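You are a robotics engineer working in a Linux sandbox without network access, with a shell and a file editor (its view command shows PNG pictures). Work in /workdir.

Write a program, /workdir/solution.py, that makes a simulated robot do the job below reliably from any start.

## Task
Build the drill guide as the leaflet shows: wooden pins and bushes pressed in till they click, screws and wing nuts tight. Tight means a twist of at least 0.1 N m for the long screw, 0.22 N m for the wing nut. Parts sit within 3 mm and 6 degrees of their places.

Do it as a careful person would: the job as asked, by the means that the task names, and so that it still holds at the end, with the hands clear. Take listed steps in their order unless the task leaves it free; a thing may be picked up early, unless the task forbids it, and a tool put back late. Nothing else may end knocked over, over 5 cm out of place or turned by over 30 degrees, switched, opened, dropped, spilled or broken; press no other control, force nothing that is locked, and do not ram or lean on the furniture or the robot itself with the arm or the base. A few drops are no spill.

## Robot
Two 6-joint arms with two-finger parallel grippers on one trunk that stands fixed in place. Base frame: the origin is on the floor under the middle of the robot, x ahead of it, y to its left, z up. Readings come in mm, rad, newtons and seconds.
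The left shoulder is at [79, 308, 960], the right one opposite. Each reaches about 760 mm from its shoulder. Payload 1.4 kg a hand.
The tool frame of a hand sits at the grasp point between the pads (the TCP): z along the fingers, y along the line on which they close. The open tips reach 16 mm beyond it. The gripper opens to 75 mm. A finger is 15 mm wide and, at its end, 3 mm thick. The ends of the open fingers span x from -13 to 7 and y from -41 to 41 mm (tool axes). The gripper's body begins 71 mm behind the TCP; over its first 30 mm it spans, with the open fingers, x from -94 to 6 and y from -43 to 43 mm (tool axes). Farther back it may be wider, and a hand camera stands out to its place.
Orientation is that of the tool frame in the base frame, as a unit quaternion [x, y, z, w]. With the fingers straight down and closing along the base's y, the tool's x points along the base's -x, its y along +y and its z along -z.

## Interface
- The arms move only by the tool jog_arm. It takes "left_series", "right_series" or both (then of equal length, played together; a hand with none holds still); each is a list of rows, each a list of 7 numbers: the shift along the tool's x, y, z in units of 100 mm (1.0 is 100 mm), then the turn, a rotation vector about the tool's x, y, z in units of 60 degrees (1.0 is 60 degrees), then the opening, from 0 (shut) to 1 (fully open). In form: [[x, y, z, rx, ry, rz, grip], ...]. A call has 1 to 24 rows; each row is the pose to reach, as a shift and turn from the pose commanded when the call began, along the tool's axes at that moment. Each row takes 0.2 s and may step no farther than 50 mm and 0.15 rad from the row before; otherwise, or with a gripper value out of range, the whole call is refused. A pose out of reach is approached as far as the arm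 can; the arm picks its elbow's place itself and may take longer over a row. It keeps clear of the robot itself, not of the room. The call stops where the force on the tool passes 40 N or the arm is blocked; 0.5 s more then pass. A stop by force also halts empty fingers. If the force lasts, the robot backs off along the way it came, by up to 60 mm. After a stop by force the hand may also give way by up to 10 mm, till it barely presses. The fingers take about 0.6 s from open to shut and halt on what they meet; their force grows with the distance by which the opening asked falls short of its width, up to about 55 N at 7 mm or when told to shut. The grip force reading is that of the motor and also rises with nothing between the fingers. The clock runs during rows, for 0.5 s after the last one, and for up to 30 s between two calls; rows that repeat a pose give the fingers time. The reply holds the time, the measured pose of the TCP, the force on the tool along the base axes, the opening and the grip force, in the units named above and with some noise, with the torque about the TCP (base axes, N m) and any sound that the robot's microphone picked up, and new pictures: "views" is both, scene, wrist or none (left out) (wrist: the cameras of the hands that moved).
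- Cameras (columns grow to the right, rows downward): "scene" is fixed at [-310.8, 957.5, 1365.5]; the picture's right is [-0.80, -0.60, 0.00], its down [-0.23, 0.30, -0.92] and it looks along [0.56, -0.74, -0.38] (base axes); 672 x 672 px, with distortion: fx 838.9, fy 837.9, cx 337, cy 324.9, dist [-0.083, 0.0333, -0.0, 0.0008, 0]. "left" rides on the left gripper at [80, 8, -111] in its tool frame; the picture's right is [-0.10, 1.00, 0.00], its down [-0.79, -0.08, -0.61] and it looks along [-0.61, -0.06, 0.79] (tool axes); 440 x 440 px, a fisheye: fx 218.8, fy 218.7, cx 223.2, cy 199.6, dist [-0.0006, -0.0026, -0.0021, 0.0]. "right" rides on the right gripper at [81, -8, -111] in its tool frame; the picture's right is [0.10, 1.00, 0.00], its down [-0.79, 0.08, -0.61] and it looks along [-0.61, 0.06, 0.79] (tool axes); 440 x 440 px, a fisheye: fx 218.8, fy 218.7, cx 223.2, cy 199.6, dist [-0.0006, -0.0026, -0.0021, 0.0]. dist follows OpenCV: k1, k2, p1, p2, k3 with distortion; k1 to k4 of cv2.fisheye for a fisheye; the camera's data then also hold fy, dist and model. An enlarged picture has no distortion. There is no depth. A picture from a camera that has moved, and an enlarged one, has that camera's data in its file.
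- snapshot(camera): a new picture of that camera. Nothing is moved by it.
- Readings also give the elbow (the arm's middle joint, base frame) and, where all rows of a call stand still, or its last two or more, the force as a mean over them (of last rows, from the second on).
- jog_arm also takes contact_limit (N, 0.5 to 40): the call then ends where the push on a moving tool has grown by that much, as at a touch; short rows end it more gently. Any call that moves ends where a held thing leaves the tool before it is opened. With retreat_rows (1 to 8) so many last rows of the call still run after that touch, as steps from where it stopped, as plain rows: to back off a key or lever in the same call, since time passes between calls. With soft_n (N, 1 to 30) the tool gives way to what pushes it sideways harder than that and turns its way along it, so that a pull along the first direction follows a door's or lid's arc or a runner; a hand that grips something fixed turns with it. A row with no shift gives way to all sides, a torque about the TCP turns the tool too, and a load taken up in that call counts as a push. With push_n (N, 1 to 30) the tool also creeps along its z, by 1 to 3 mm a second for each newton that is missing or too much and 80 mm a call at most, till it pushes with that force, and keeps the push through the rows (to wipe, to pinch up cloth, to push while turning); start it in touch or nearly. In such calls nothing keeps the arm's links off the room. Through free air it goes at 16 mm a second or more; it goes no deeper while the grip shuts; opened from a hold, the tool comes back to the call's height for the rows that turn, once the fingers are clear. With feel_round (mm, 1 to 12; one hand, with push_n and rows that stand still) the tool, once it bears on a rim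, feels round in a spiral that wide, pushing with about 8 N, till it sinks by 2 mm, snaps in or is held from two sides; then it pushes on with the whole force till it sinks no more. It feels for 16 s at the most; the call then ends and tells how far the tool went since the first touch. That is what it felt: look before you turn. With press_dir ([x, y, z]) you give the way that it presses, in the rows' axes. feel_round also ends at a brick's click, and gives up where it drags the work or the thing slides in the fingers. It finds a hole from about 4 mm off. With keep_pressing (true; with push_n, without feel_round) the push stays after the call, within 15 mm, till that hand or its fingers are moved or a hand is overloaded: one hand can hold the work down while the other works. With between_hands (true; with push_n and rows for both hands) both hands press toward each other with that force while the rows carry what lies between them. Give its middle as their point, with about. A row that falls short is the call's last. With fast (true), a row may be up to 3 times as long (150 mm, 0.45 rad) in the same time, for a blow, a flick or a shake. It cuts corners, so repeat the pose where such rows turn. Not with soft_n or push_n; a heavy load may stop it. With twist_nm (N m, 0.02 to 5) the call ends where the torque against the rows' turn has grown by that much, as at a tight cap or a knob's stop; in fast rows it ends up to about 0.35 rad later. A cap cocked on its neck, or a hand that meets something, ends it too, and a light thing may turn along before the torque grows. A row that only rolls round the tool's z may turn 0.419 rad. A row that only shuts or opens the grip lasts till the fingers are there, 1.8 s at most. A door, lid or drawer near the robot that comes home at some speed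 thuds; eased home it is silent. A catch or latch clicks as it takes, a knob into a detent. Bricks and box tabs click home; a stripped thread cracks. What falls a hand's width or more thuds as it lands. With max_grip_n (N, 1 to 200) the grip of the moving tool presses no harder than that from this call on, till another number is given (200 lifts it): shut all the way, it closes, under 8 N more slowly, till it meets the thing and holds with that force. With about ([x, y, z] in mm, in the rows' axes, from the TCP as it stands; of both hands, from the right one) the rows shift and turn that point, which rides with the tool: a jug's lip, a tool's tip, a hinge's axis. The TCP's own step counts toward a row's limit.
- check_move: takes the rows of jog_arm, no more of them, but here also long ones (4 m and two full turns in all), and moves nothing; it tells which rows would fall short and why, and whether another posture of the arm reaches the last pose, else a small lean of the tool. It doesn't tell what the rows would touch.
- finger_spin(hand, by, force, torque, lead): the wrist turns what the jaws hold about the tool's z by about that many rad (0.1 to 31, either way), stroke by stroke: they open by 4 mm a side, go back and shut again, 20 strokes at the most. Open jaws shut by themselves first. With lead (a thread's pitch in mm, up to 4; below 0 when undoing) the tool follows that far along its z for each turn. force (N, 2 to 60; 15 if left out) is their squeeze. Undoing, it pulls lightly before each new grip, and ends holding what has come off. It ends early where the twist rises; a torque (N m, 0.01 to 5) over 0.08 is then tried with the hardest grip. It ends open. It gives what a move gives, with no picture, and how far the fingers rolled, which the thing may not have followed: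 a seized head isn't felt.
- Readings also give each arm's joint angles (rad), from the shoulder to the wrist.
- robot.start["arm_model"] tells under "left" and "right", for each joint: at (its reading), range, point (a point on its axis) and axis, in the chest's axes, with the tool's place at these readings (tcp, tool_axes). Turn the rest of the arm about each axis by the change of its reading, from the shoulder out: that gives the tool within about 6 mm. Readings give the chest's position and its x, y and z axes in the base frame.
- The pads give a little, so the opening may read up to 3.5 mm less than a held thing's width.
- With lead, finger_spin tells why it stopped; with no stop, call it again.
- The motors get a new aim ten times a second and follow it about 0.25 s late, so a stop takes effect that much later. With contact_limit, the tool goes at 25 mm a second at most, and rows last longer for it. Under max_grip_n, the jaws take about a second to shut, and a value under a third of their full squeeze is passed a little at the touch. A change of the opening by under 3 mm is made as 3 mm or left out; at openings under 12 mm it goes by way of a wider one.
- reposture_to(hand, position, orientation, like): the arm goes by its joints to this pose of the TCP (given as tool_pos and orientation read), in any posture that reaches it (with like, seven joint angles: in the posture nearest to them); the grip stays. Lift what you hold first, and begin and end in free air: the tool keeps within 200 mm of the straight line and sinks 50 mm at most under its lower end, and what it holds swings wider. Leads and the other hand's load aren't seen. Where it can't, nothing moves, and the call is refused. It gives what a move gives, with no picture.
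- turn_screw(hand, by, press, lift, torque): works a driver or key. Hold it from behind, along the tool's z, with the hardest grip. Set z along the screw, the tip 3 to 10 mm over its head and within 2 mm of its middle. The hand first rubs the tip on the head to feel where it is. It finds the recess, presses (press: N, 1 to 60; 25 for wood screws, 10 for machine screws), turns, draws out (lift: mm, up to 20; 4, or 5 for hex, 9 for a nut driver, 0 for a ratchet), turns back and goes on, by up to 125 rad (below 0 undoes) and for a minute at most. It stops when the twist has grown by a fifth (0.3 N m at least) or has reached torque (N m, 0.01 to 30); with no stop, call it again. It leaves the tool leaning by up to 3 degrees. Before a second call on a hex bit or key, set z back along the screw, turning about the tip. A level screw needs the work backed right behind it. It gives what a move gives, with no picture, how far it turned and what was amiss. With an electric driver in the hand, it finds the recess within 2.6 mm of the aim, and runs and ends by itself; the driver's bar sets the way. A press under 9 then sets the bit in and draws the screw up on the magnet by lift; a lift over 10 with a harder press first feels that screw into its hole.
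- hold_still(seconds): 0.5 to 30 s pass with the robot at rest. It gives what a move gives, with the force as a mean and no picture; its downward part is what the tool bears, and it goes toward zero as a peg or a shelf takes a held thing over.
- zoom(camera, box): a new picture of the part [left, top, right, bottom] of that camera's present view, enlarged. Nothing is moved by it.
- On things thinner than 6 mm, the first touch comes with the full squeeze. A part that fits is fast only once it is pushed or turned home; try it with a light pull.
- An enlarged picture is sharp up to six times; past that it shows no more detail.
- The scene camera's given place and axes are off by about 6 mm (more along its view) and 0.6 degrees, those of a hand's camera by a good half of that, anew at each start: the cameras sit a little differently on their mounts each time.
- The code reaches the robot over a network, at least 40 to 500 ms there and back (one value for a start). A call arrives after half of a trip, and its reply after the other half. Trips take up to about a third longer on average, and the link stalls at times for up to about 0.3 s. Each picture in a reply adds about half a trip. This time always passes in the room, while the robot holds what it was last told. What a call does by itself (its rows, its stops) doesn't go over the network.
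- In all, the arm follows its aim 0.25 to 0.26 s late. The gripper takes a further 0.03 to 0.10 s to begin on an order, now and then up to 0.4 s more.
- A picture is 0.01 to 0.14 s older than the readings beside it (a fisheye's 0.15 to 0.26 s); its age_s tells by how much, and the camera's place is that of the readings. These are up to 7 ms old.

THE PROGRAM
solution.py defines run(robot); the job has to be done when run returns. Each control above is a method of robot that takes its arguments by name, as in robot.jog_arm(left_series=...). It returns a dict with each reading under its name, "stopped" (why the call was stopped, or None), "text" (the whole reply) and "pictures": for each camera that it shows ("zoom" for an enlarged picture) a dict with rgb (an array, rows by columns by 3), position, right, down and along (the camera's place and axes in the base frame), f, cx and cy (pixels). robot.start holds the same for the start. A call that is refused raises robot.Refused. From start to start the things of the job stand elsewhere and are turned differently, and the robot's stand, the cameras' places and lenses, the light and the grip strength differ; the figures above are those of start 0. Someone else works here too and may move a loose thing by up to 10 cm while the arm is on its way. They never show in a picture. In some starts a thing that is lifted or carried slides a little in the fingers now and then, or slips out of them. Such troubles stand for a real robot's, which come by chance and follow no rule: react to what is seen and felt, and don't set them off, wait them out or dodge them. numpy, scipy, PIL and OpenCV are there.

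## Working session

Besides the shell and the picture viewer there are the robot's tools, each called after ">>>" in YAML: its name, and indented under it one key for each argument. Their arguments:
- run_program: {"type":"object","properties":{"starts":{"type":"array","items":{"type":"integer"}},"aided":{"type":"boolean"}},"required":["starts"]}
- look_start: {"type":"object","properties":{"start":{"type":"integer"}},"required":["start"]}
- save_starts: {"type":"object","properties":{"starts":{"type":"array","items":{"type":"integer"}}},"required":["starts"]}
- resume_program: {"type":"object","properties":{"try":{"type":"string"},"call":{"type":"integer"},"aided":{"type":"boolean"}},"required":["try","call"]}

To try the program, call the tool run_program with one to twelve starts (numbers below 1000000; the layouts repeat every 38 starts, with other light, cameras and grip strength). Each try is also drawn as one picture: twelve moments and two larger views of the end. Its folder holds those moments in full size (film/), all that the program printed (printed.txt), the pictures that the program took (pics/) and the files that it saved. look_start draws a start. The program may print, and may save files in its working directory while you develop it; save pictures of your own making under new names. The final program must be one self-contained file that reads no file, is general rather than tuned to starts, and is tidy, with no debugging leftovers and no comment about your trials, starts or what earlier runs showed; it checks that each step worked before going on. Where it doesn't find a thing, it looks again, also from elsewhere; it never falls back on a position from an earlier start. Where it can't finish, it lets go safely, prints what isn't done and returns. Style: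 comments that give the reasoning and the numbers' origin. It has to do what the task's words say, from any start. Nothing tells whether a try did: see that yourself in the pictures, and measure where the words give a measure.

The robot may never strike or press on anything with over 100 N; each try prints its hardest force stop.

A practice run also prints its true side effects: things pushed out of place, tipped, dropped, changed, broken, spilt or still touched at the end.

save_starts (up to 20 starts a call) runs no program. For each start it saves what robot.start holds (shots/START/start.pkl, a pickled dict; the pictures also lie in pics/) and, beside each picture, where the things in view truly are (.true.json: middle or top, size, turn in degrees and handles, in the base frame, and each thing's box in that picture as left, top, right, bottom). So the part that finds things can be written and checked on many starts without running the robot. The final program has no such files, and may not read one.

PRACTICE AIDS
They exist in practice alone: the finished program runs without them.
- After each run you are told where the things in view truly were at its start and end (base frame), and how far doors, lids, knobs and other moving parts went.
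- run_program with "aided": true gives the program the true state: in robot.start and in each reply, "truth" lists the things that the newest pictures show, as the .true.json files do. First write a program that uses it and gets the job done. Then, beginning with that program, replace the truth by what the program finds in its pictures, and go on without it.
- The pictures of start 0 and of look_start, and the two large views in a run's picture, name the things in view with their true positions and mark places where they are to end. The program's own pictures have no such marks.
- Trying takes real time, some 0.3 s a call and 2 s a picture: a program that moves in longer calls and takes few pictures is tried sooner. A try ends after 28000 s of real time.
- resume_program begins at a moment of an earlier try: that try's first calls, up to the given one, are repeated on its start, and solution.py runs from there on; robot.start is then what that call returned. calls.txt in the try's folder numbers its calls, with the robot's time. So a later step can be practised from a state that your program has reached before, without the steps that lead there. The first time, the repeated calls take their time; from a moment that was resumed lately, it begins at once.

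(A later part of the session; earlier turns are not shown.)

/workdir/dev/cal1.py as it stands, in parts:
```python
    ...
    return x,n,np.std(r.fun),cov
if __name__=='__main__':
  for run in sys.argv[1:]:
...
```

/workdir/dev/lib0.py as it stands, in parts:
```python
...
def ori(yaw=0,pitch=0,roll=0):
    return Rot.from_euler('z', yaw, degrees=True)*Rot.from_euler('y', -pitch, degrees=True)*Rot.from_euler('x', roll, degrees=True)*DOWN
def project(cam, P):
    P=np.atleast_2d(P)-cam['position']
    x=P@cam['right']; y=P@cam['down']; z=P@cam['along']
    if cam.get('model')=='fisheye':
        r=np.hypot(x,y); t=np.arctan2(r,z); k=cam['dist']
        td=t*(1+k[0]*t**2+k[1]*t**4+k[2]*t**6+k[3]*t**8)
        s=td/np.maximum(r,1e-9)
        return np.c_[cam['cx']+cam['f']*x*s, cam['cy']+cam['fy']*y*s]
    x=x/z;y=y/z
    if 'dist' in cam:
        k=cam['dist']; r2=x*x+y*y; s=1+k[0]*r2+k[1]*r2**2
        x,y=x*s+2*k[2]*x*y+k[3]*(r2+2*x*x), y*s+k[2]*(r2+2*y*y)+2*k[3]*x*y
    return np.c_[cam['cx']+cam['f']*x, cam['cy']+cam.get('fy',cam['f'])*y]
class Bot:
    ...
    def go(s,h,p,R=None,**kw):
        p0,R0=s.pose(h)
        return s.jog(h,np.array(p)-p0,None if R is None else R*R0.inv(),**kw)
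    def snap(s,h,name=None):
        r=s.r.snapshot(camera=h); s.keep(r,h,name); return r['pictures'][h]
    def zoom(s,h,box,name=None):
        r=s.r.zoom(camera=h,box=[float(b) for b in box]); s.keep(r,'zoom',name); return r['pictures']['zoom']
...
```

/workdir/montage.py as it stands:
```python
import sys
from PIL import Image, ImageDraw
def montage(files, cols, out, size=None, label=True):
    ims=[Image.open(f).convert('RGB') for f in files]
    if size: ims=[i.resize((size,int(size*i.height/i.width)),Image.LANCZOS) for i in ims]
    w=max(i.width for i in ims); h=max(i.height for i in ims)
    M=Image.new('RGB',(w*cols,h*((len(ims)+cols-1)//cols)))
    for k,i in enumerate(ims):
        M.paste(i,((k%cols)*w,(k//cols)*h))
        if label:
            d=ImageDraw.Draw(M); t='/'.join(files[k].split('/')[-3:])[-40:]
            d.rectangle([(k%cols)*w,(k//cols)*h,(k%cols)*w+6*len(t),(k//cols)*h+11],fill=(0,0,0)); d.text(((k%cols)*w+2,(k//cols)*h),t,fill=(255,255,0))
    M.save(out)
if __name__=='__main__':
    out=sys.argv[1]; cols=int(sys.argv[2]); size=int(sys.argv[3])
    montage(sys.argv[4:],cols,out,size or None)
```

```bash
cd /workdir; python3 montage.py pics/m1.png 3 0 runs/010_start1/{side_all,front_all,frontopen_all,side_tip,front_tip,frontopen_tip}.png; python3 montage.py pics/m2.png 4 0 runs/010_start1/{nut?,screw?}.png
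```

```text
Traceback (most recent call last):
  File "/workdir/montage.py", line 16, in <module>
    montage(sys.argv[4:],cols,out,size or None)
    ~~~~~~~^^^^^^^^^^^^^^^^^^^^^^^^^^^^^^^^^^^^
  File "/workdir/montage.py", line 4, in montage
    ims=[Image.open(f).convert('RGB') for f in files]
         ~~~~~~~~~~^^^
FileNotFoundError: [Errno 2] No such file or directory: 'runs/010_start1/nut?.png'
```

View /workdir/pics/m1.png

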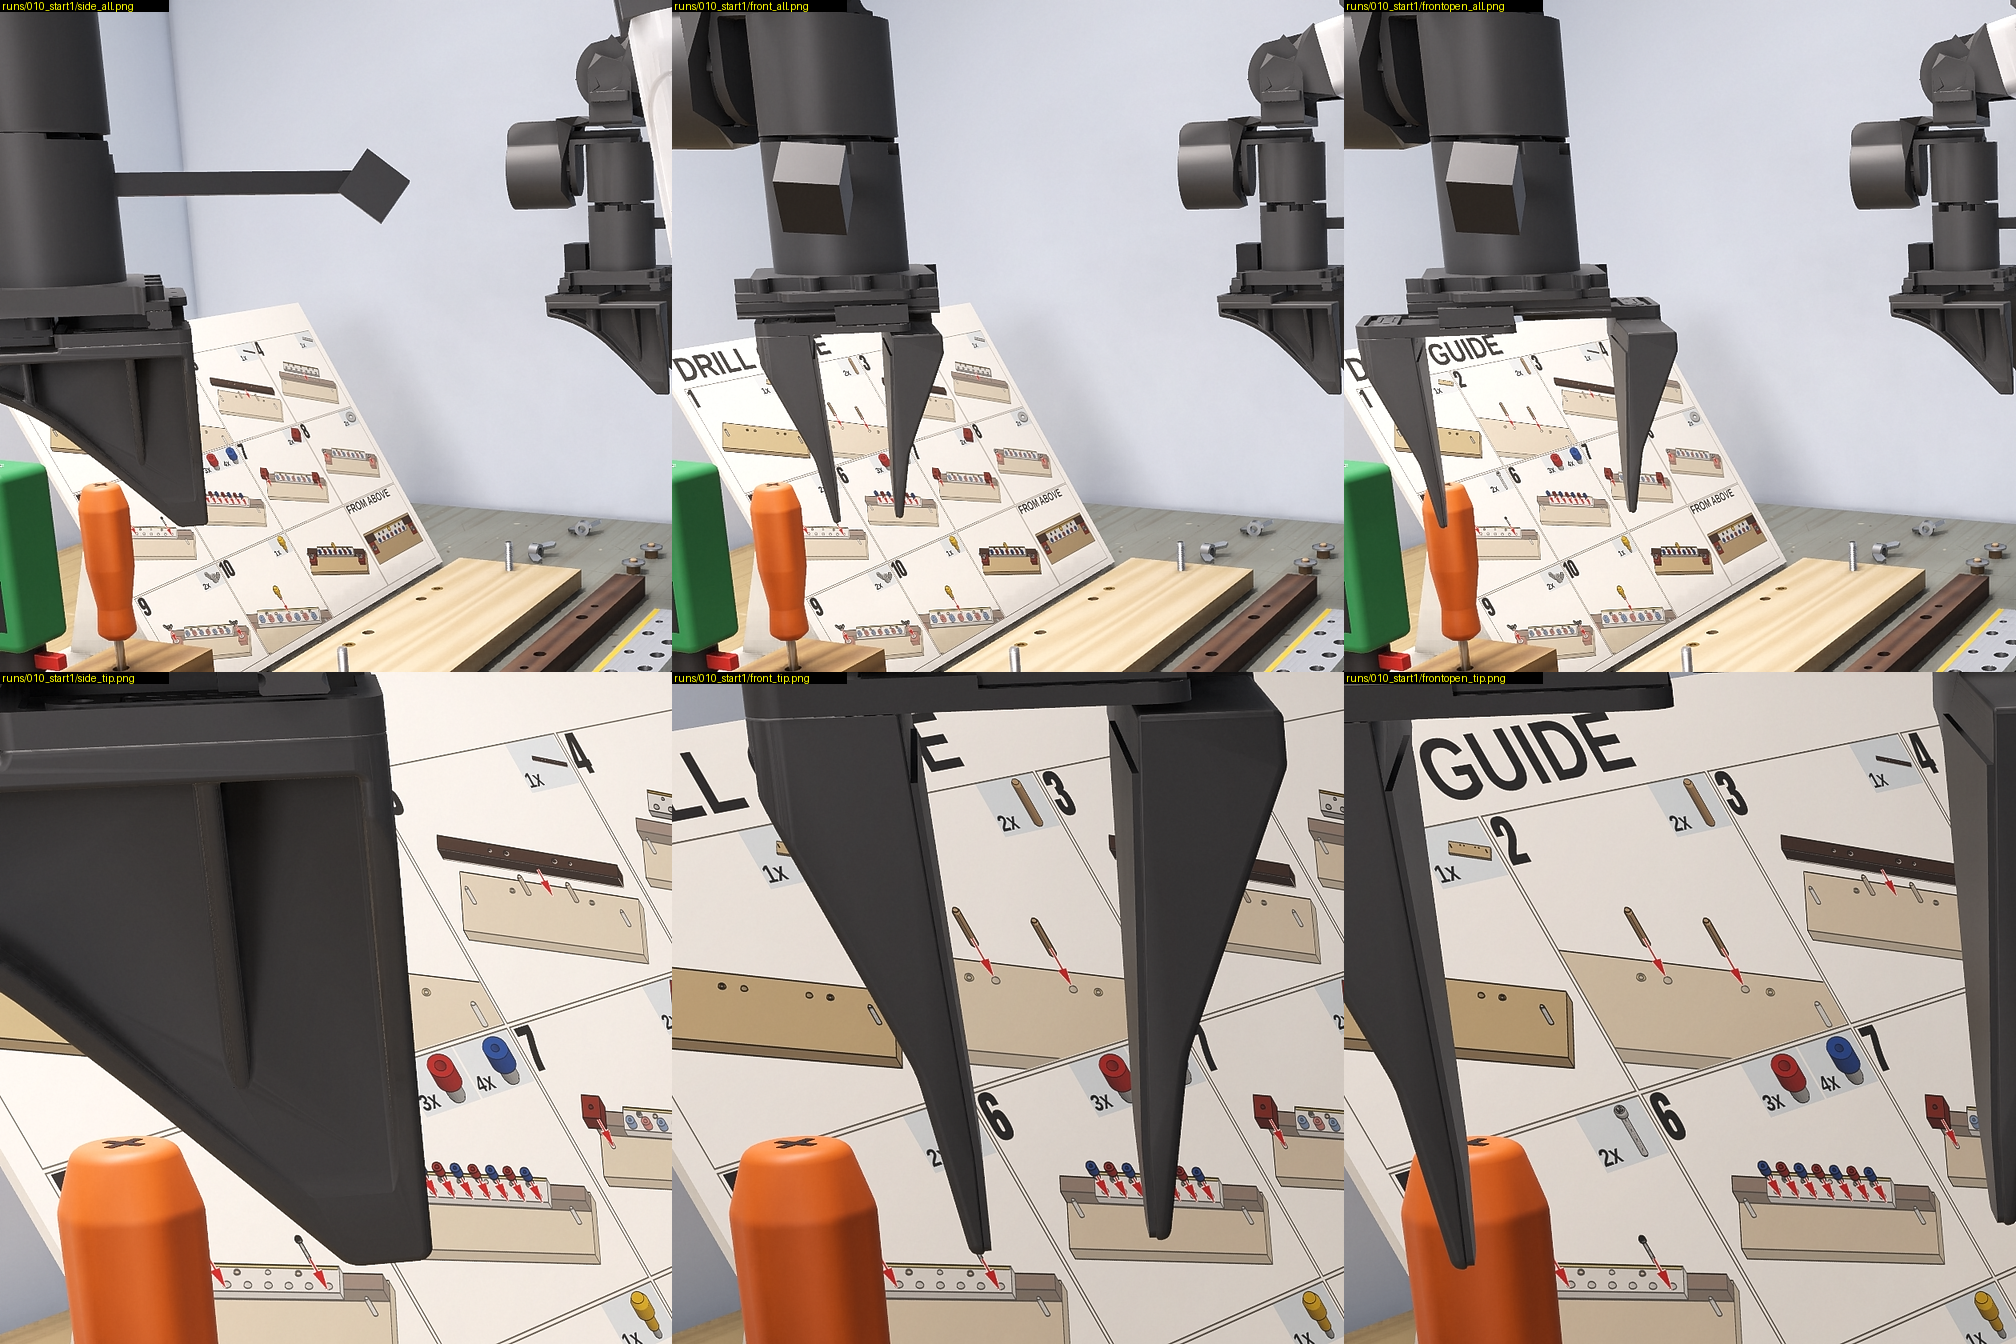

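View /workdir/pics/m2.png

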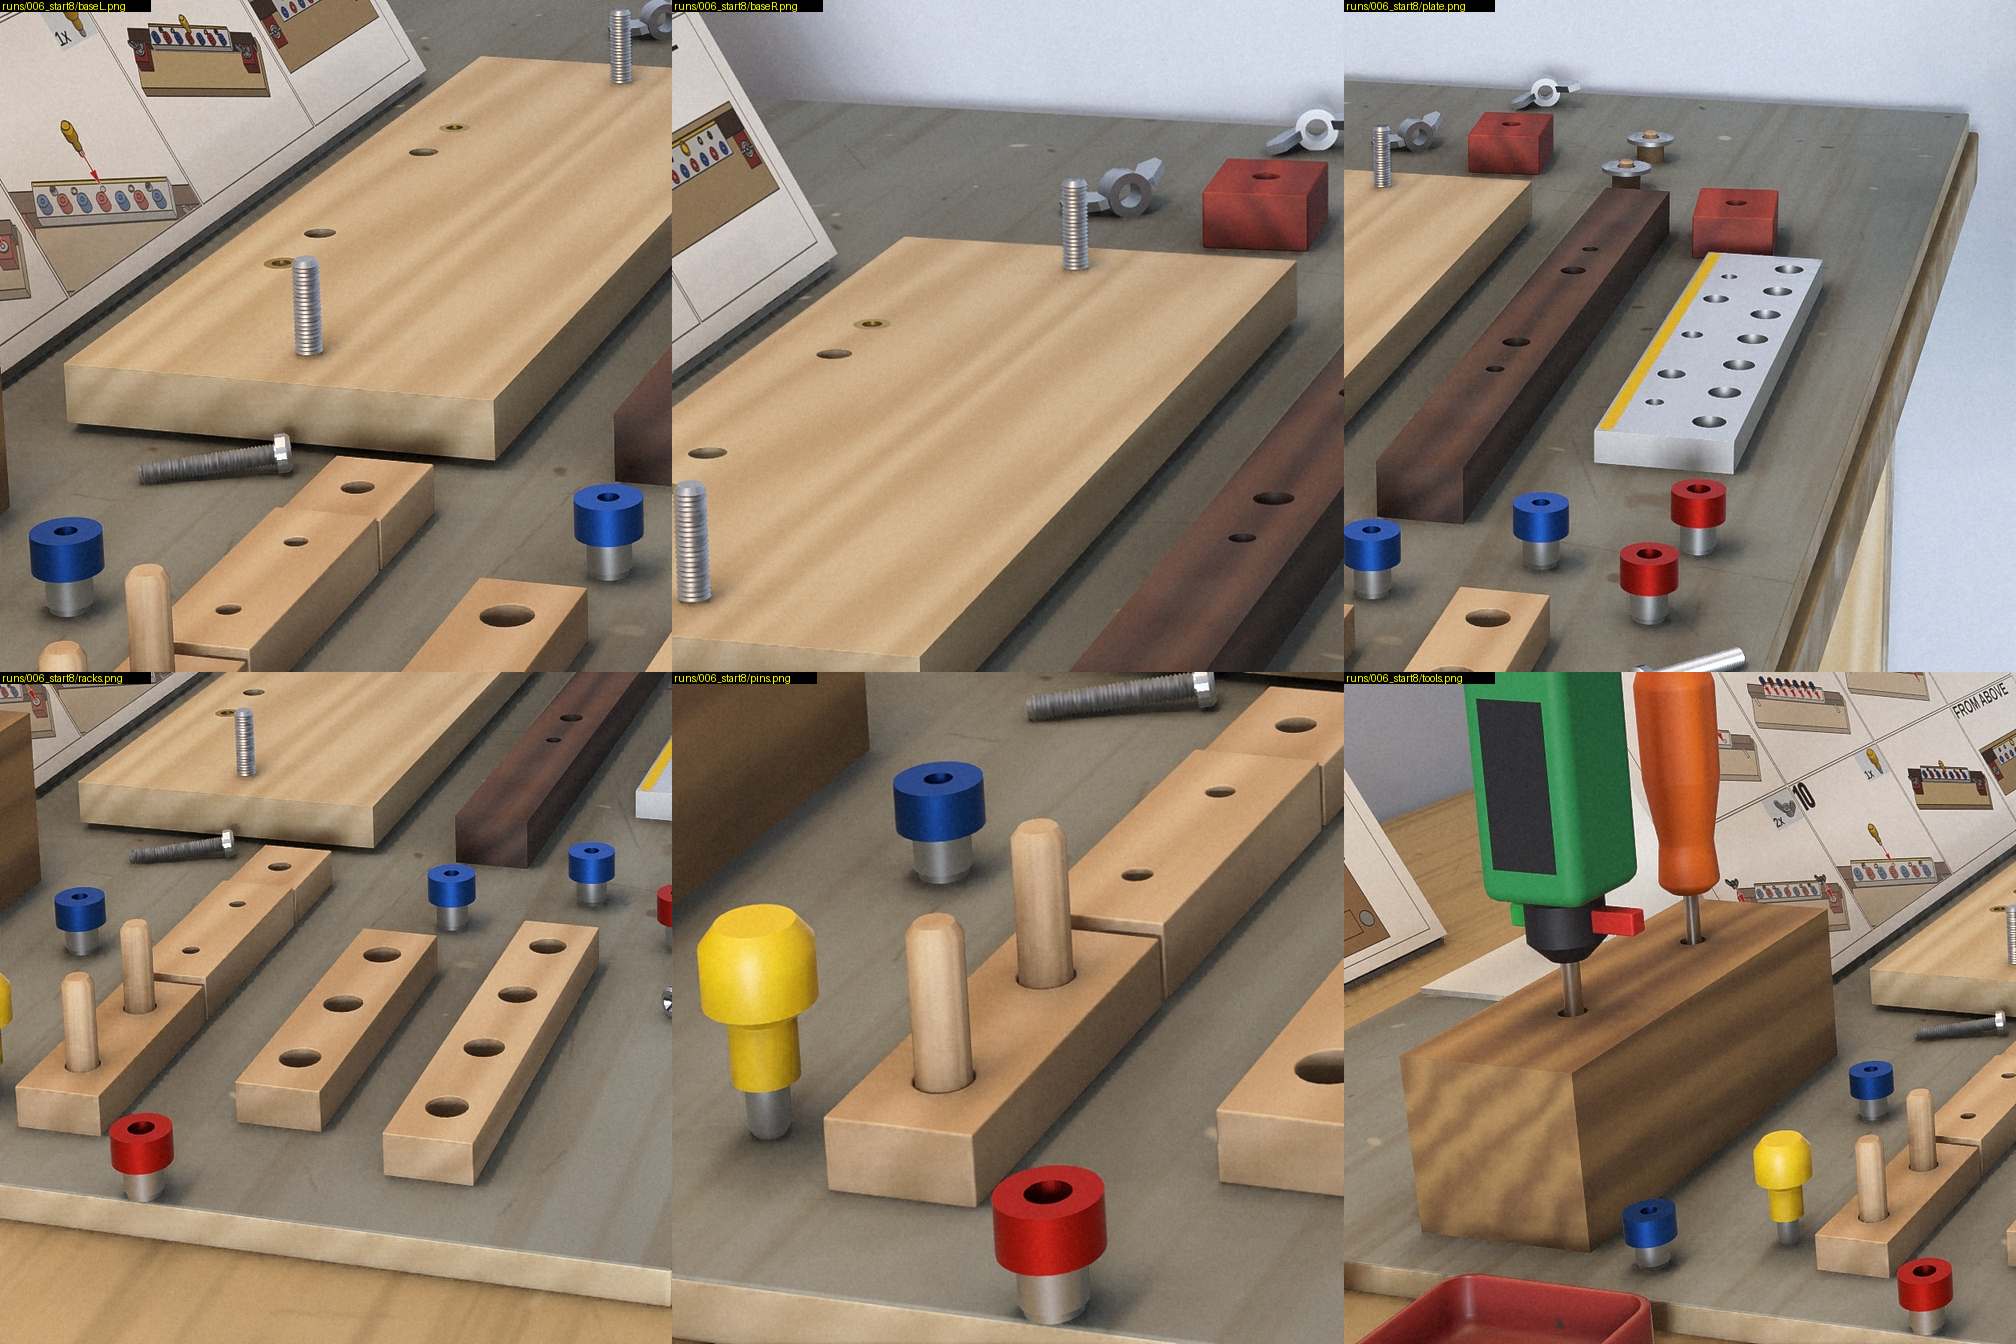

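```bash
cd /workdir; cat > dev/ortho1.py <<'EOF'
import pickle,glob,cv2,sys,json
from lib0 import *
def ortho(c,o,z,x0=280,x1=900,y0=-700,y1=560,s=1.):
    X,Y=np.meshgrid(np.arange(x1,x0,-s),np.arange(y1,y0,-s),indexing='ij'); P=np.c_[X.ravel(),Y.ravel(),np.full(X.size,z)]+o
    u=project(c,P).astype(np.float32).reshape(*X.shape,2); im=cv2.remap(c['rgb'],u[...,0],u[...,1],cv2.INTER_CUBIC)
    for x in range(300,x1,50): cv2.line(im,(0,int((x1-x)/s)),(8,int((x1-x)/s)),(255,255,0)); cv2.putText(im,str(x),(10,int((x1-x)/s)+4),0,.35,(255,255,0))
    for y in range(y0,y1,50): cv2.line(im,(int((y1-y)/s),0),(int((y1-y)/s),8),(255,255,0)); cv2.putText(im,str(y),(int((y1-y)/s)-12,20),0,.35,(255,255,0))
    return im
if __name__=='__main__':
    ims=[]
    for s in range(20):
        st=pickle.load(open(f'/workdir/shots/{s}/start.pkl','rb')); c=st['pictures']['scene']
        T=[t for k in('scene','left','right') for t in json.load(open(f'/workdir/shots/{s}/pics/000_{k}.true.json'))['things']]
        w=[t for t in T if t['name']=='wide washer']; o=np.array([w[0]['centre'][0]-475, min(t['centre'][1] for t in w)+422,0])
        print(s,o[:2],c['position'].round(),''.join(t['name'][0] for t in json.load(open(f'/workdir/shots/{s}/pics/000_right.true.json'))['things'] if 'drill' in t['name']))
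        if c['position'][2]>1700 and len(ims)<6: im=ortho(c,o,742,s=1.3); cv2.putText(im,str(s),(60,60),0,1,(255,0,255),2); ims.append(im)
    Image.fromarray(np.vstack([np.hstack(ims[i:i+2]) for i in (0,2,4)])).save('/workdir/pics/m1.png')
EOF
cd dev; python3 ortho1.py
```

```text
0 [0. 0.] [-311.  958. 1366.] brbrbrb
1 [-100.    0.] [ -17.  836. 1123.] brbrbrb
2 [100. -50.] [ 224. -341. 1859.] brbrbrb
3 [  0. 100.] [ 200. -304. 1813.] brbrbrb
4 [-100.   50.] [ 120.  847. 1160.] brbrbrb
5 [  0. 100.] [-104.  857. 1806.] brbrbrb
6 [-100.    0.] [  17.  830. 1198.] brbrbrb
7 [  0. -50.] [  44. -224. 2196.] brbrbrb
8 [ 0. 50.] [ 214.  909. 1082.] brbrbrb
9 [  0. -50.] [ 158. -386. 1810.] brbrbrb
10 [-50. -50.] [  -5.  753. 1092.] brbrbrb
11 [-50. 100.] [  47. 1228. 1205.] brbrbrb
12 [ 50. 100.] [ 167. -205. 1804.] brbrbrb
13 [100. 100.] [ 331.  920. 1078.] brbrbrb
14 [50.  0.] [ 276. -408. 1804.] brbrbrb
15 [-100.   50.] [-145.  571. 1952.] brbrbrb
16 [50.  0.] [ 222. -372. 1802.] brbrbrb
17 [-50.  50.] [-336.  980. 1419.] brbrbrb
18 [ 50. 100.] [ 287.  -63. 1846.] brbrbrb
19 [-100.  100.] [  52.  885. 1300.] brbrbrb
```

View /workdir/pics/m1.png

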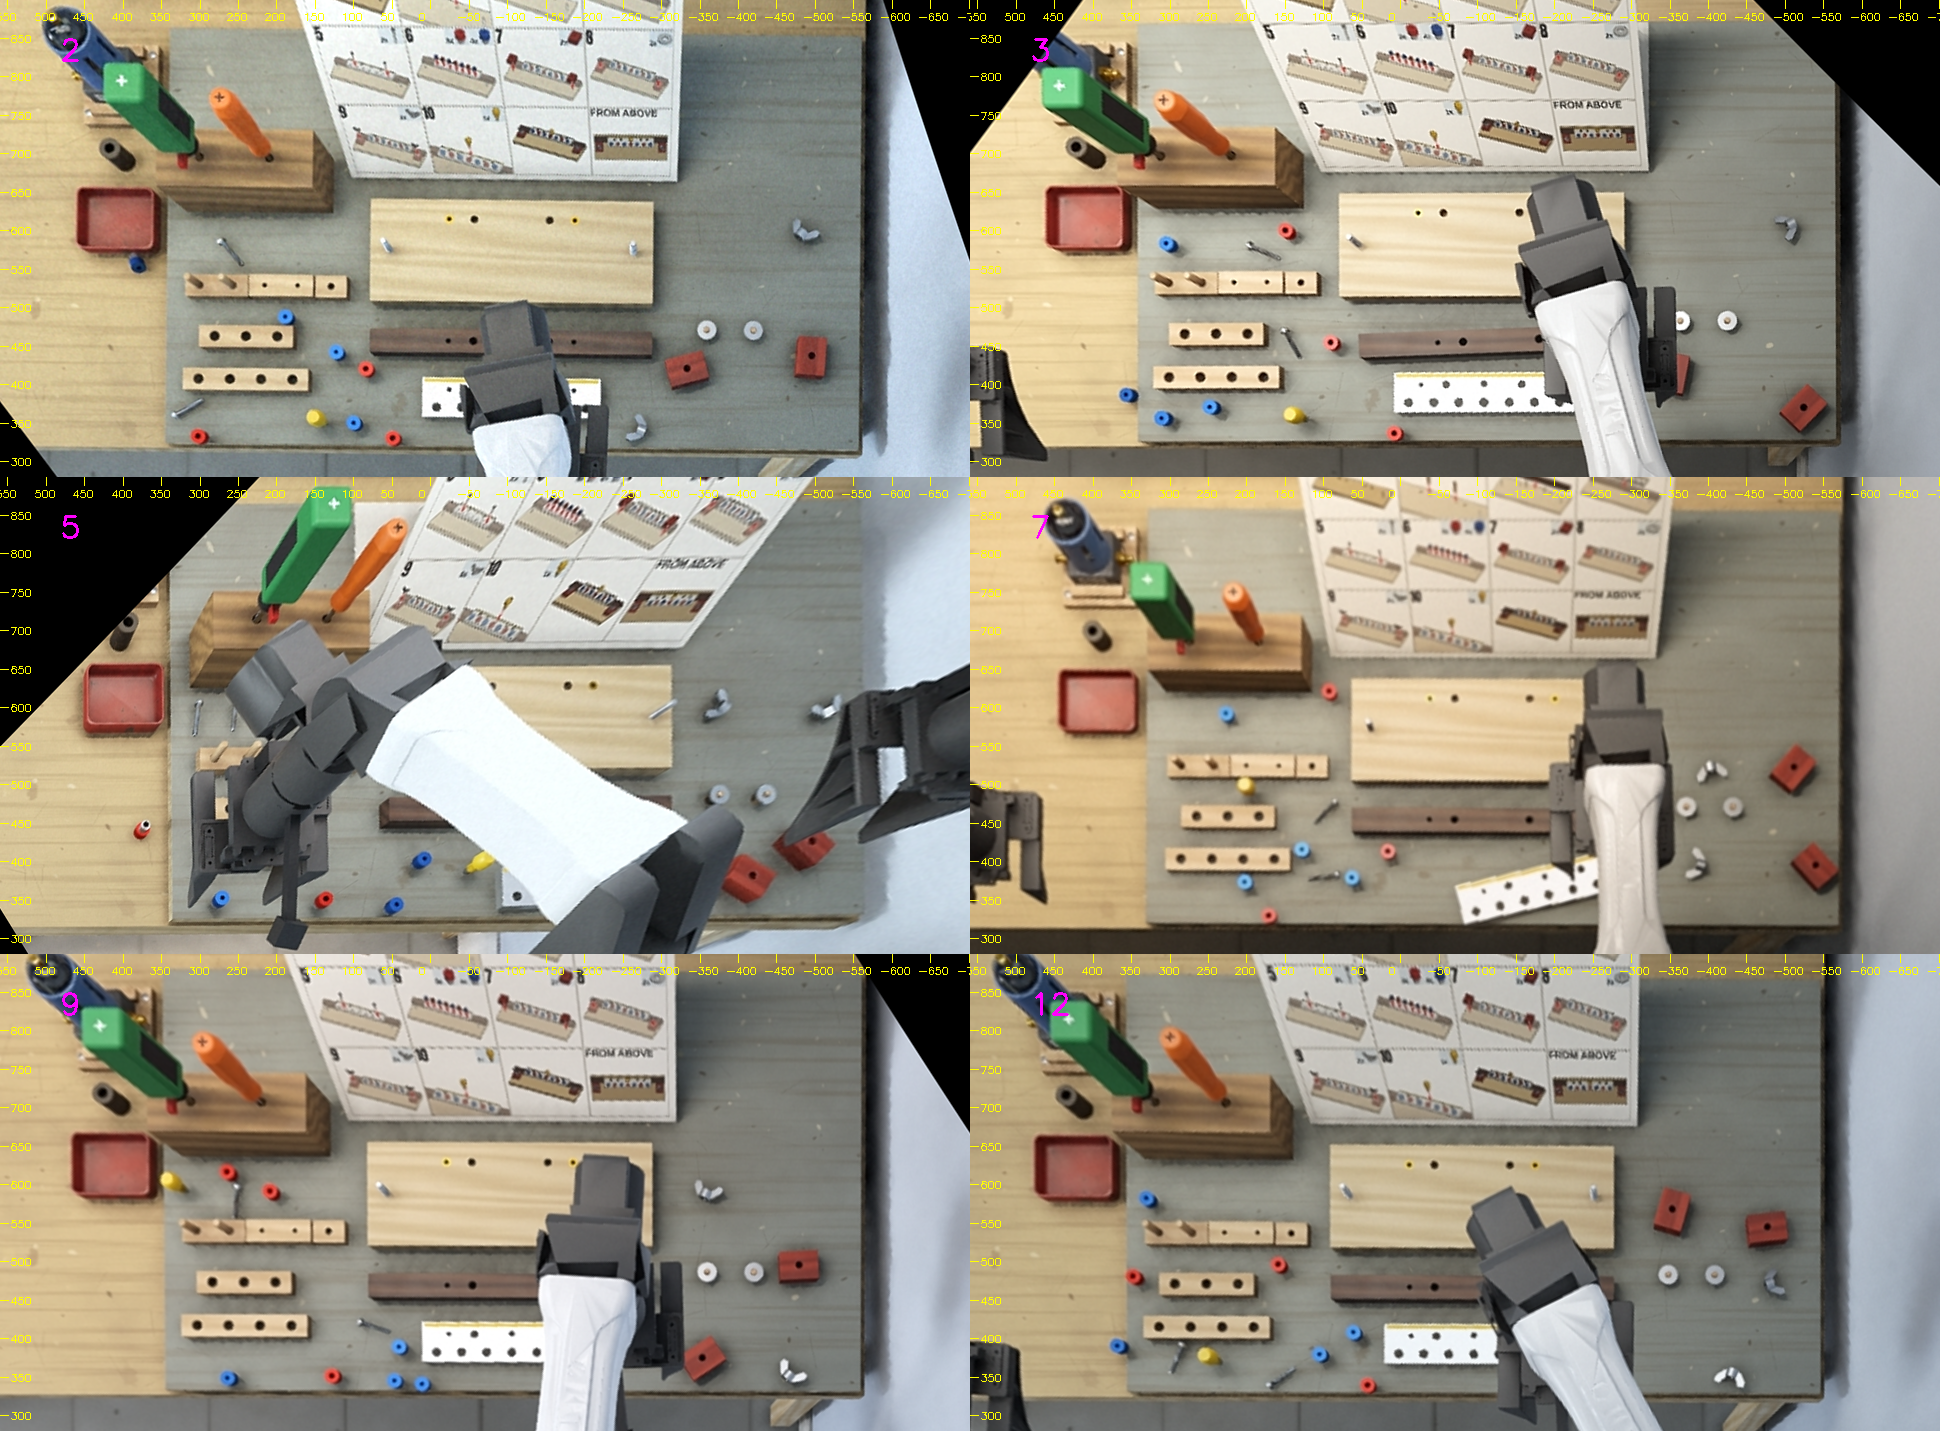

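```bash
cd /workdir; cat > solution.py <<'EOF'
import sys,time; sys.path.insert(0,'/workdir/dev')
from lib0 import *
from kin import *
def run(robot):
    b=Bot(robot); cam=robot.start['pictures']['scene']
    def hz(h,P,r,name):
        c=b.snap(h,name+'w'); u=np.clip(project(c,np.array(P))[0],r,439-r); b.zoom(h,[u[0]-r,u[1]-r,u[0]+r,u[1]+r],name)
    b.go('right',[380,-400,900],ori()); k=0
    for c in ([395,-432,750],):
        for yaw,pit in ((-110,0),(-60,0),(0,0),(45,0),(90,0),(0,25),(0,-20),(-40,25)):
            R=ori(yaw,pit); p=np.array(c)-R.apply([15,0,42]); b.go('right',p+[0,0,20],R); b.go('right',p,R); b.go('right',p,R); hz('right',c,40,f'nut{k}'); k+=1
    b.go('right',[380,-400,950],ori())
    c=[385,56,746]
    for k,yaw in enumerate((-65,-10,25,-110)):
        R=ori(yaw); p=np.array(c)-R.apply([15,0,50]); b.go('left',p+[0,0,50],R); b.go('left',p,R); hz('left',c,40,f'screw{k}')
EOF
```

```text
(no output)
```

>>> run_program:
  starts: [7]

```text
start 7: the program ran to its end; ended at 67 s after 58 calls; force stops 0; side effects: none; picture: runs/011_start7/film.png
truly, at the start (base frame, mm): guide fence middle [455.0, -162.0, 752.0], turned -90.0 degrees; bush plate middle [373.0, -232.0, 748.0], turned -77.0 degrees; stop block middle [524.0, -549.0, 752.0], turned -130.0 degrees; wide washer middle [475.0, -412.0, 753.0], turned -90.0 degrees; stop block middle [398.0, -577.0, 752.0], turned 132.0 degrees; wide washer middle [475.0, -472.0, 753.0], turned -90.0 degrees; index pin middle [493.0, 150.0, 762.0], turned -107.0 degrees; blue drill bush middle [374.0, 154.0, 752.0], turned 89.0 degrees; red drill bush middle [414.0, -29.0, 752.0], turned 25.0 degrees; blue drill bush middle [380.0, 17.0, 752.0], turned -76.0 degrees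; red drill bush middle [331.0, 123.0, 752.0], turned -141.0 degrees; blue drill bush middle [416.0, 81.0, 752.0], turned 119.0 degrees; red drill bush middle [619.0, 47.0, 752.0], turned 179.0 degrees; blue drill bush middle [590.0, 179.0, 752.0], turned 130.0 degrees; locating pin middle [525.0, 238.0, 764.0], turned -90.0 degrees; long screw middle [385.0, 56.0, 746.0], turned 24.0 degrees
truly, at the end (base frame, mm): guide fence middle [455.0, -162.0, 752.0], turned -90.0 degrees; bush plate middle [373.0, -232.0, 748.0], turned -77.0 degrees; stop block middle [524.0, -549.0, 752.0], turned -130.0 degrees; wide washer middle [475.0, -412.0, 753.0], turned -90.0 degrees; stop block middle [398.0, -577.0, 752.0], turned 132.0 degrees; wide washer middle [475.0, -472.0, 753.0], turned -90.0 degrees; index pin middle [493.0, 150.0, 762.0], turned -107.0 degrees; blue drill bush middle [374.0, 154.0, 752.0], turned 89.0 degrees; red drill bush middle [414.0, -29.0, 752.0], turned 25.0 degrees; blue drill bush middle [380.0, 17.0, 752.0], turned -76.0 degrees; red drill bush middle [331.0, 123.0, 752.0], turned -141.0 degrees; blue drill bush middle [416.0, 81.0, 752.0], turned 119.0 degrees; red drill bush middle [619.0, 47.0, 752.0], turned 179.0 degrees; blue drill bush middle [590.0, 179.0, 752.0], turned 130.0 degrees; locating pin middle [525.0, 238.0, 764.0], turned -90.0 degrees; long screw middle [385.0, 56.0, 746.0], turned 24.0 degrees
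```

```bash
cd /workdir; python3 montage.py pics/m2.png 4 0 runs/011_start7/{nut?,screw?}.png
```

```text
(no output)
```

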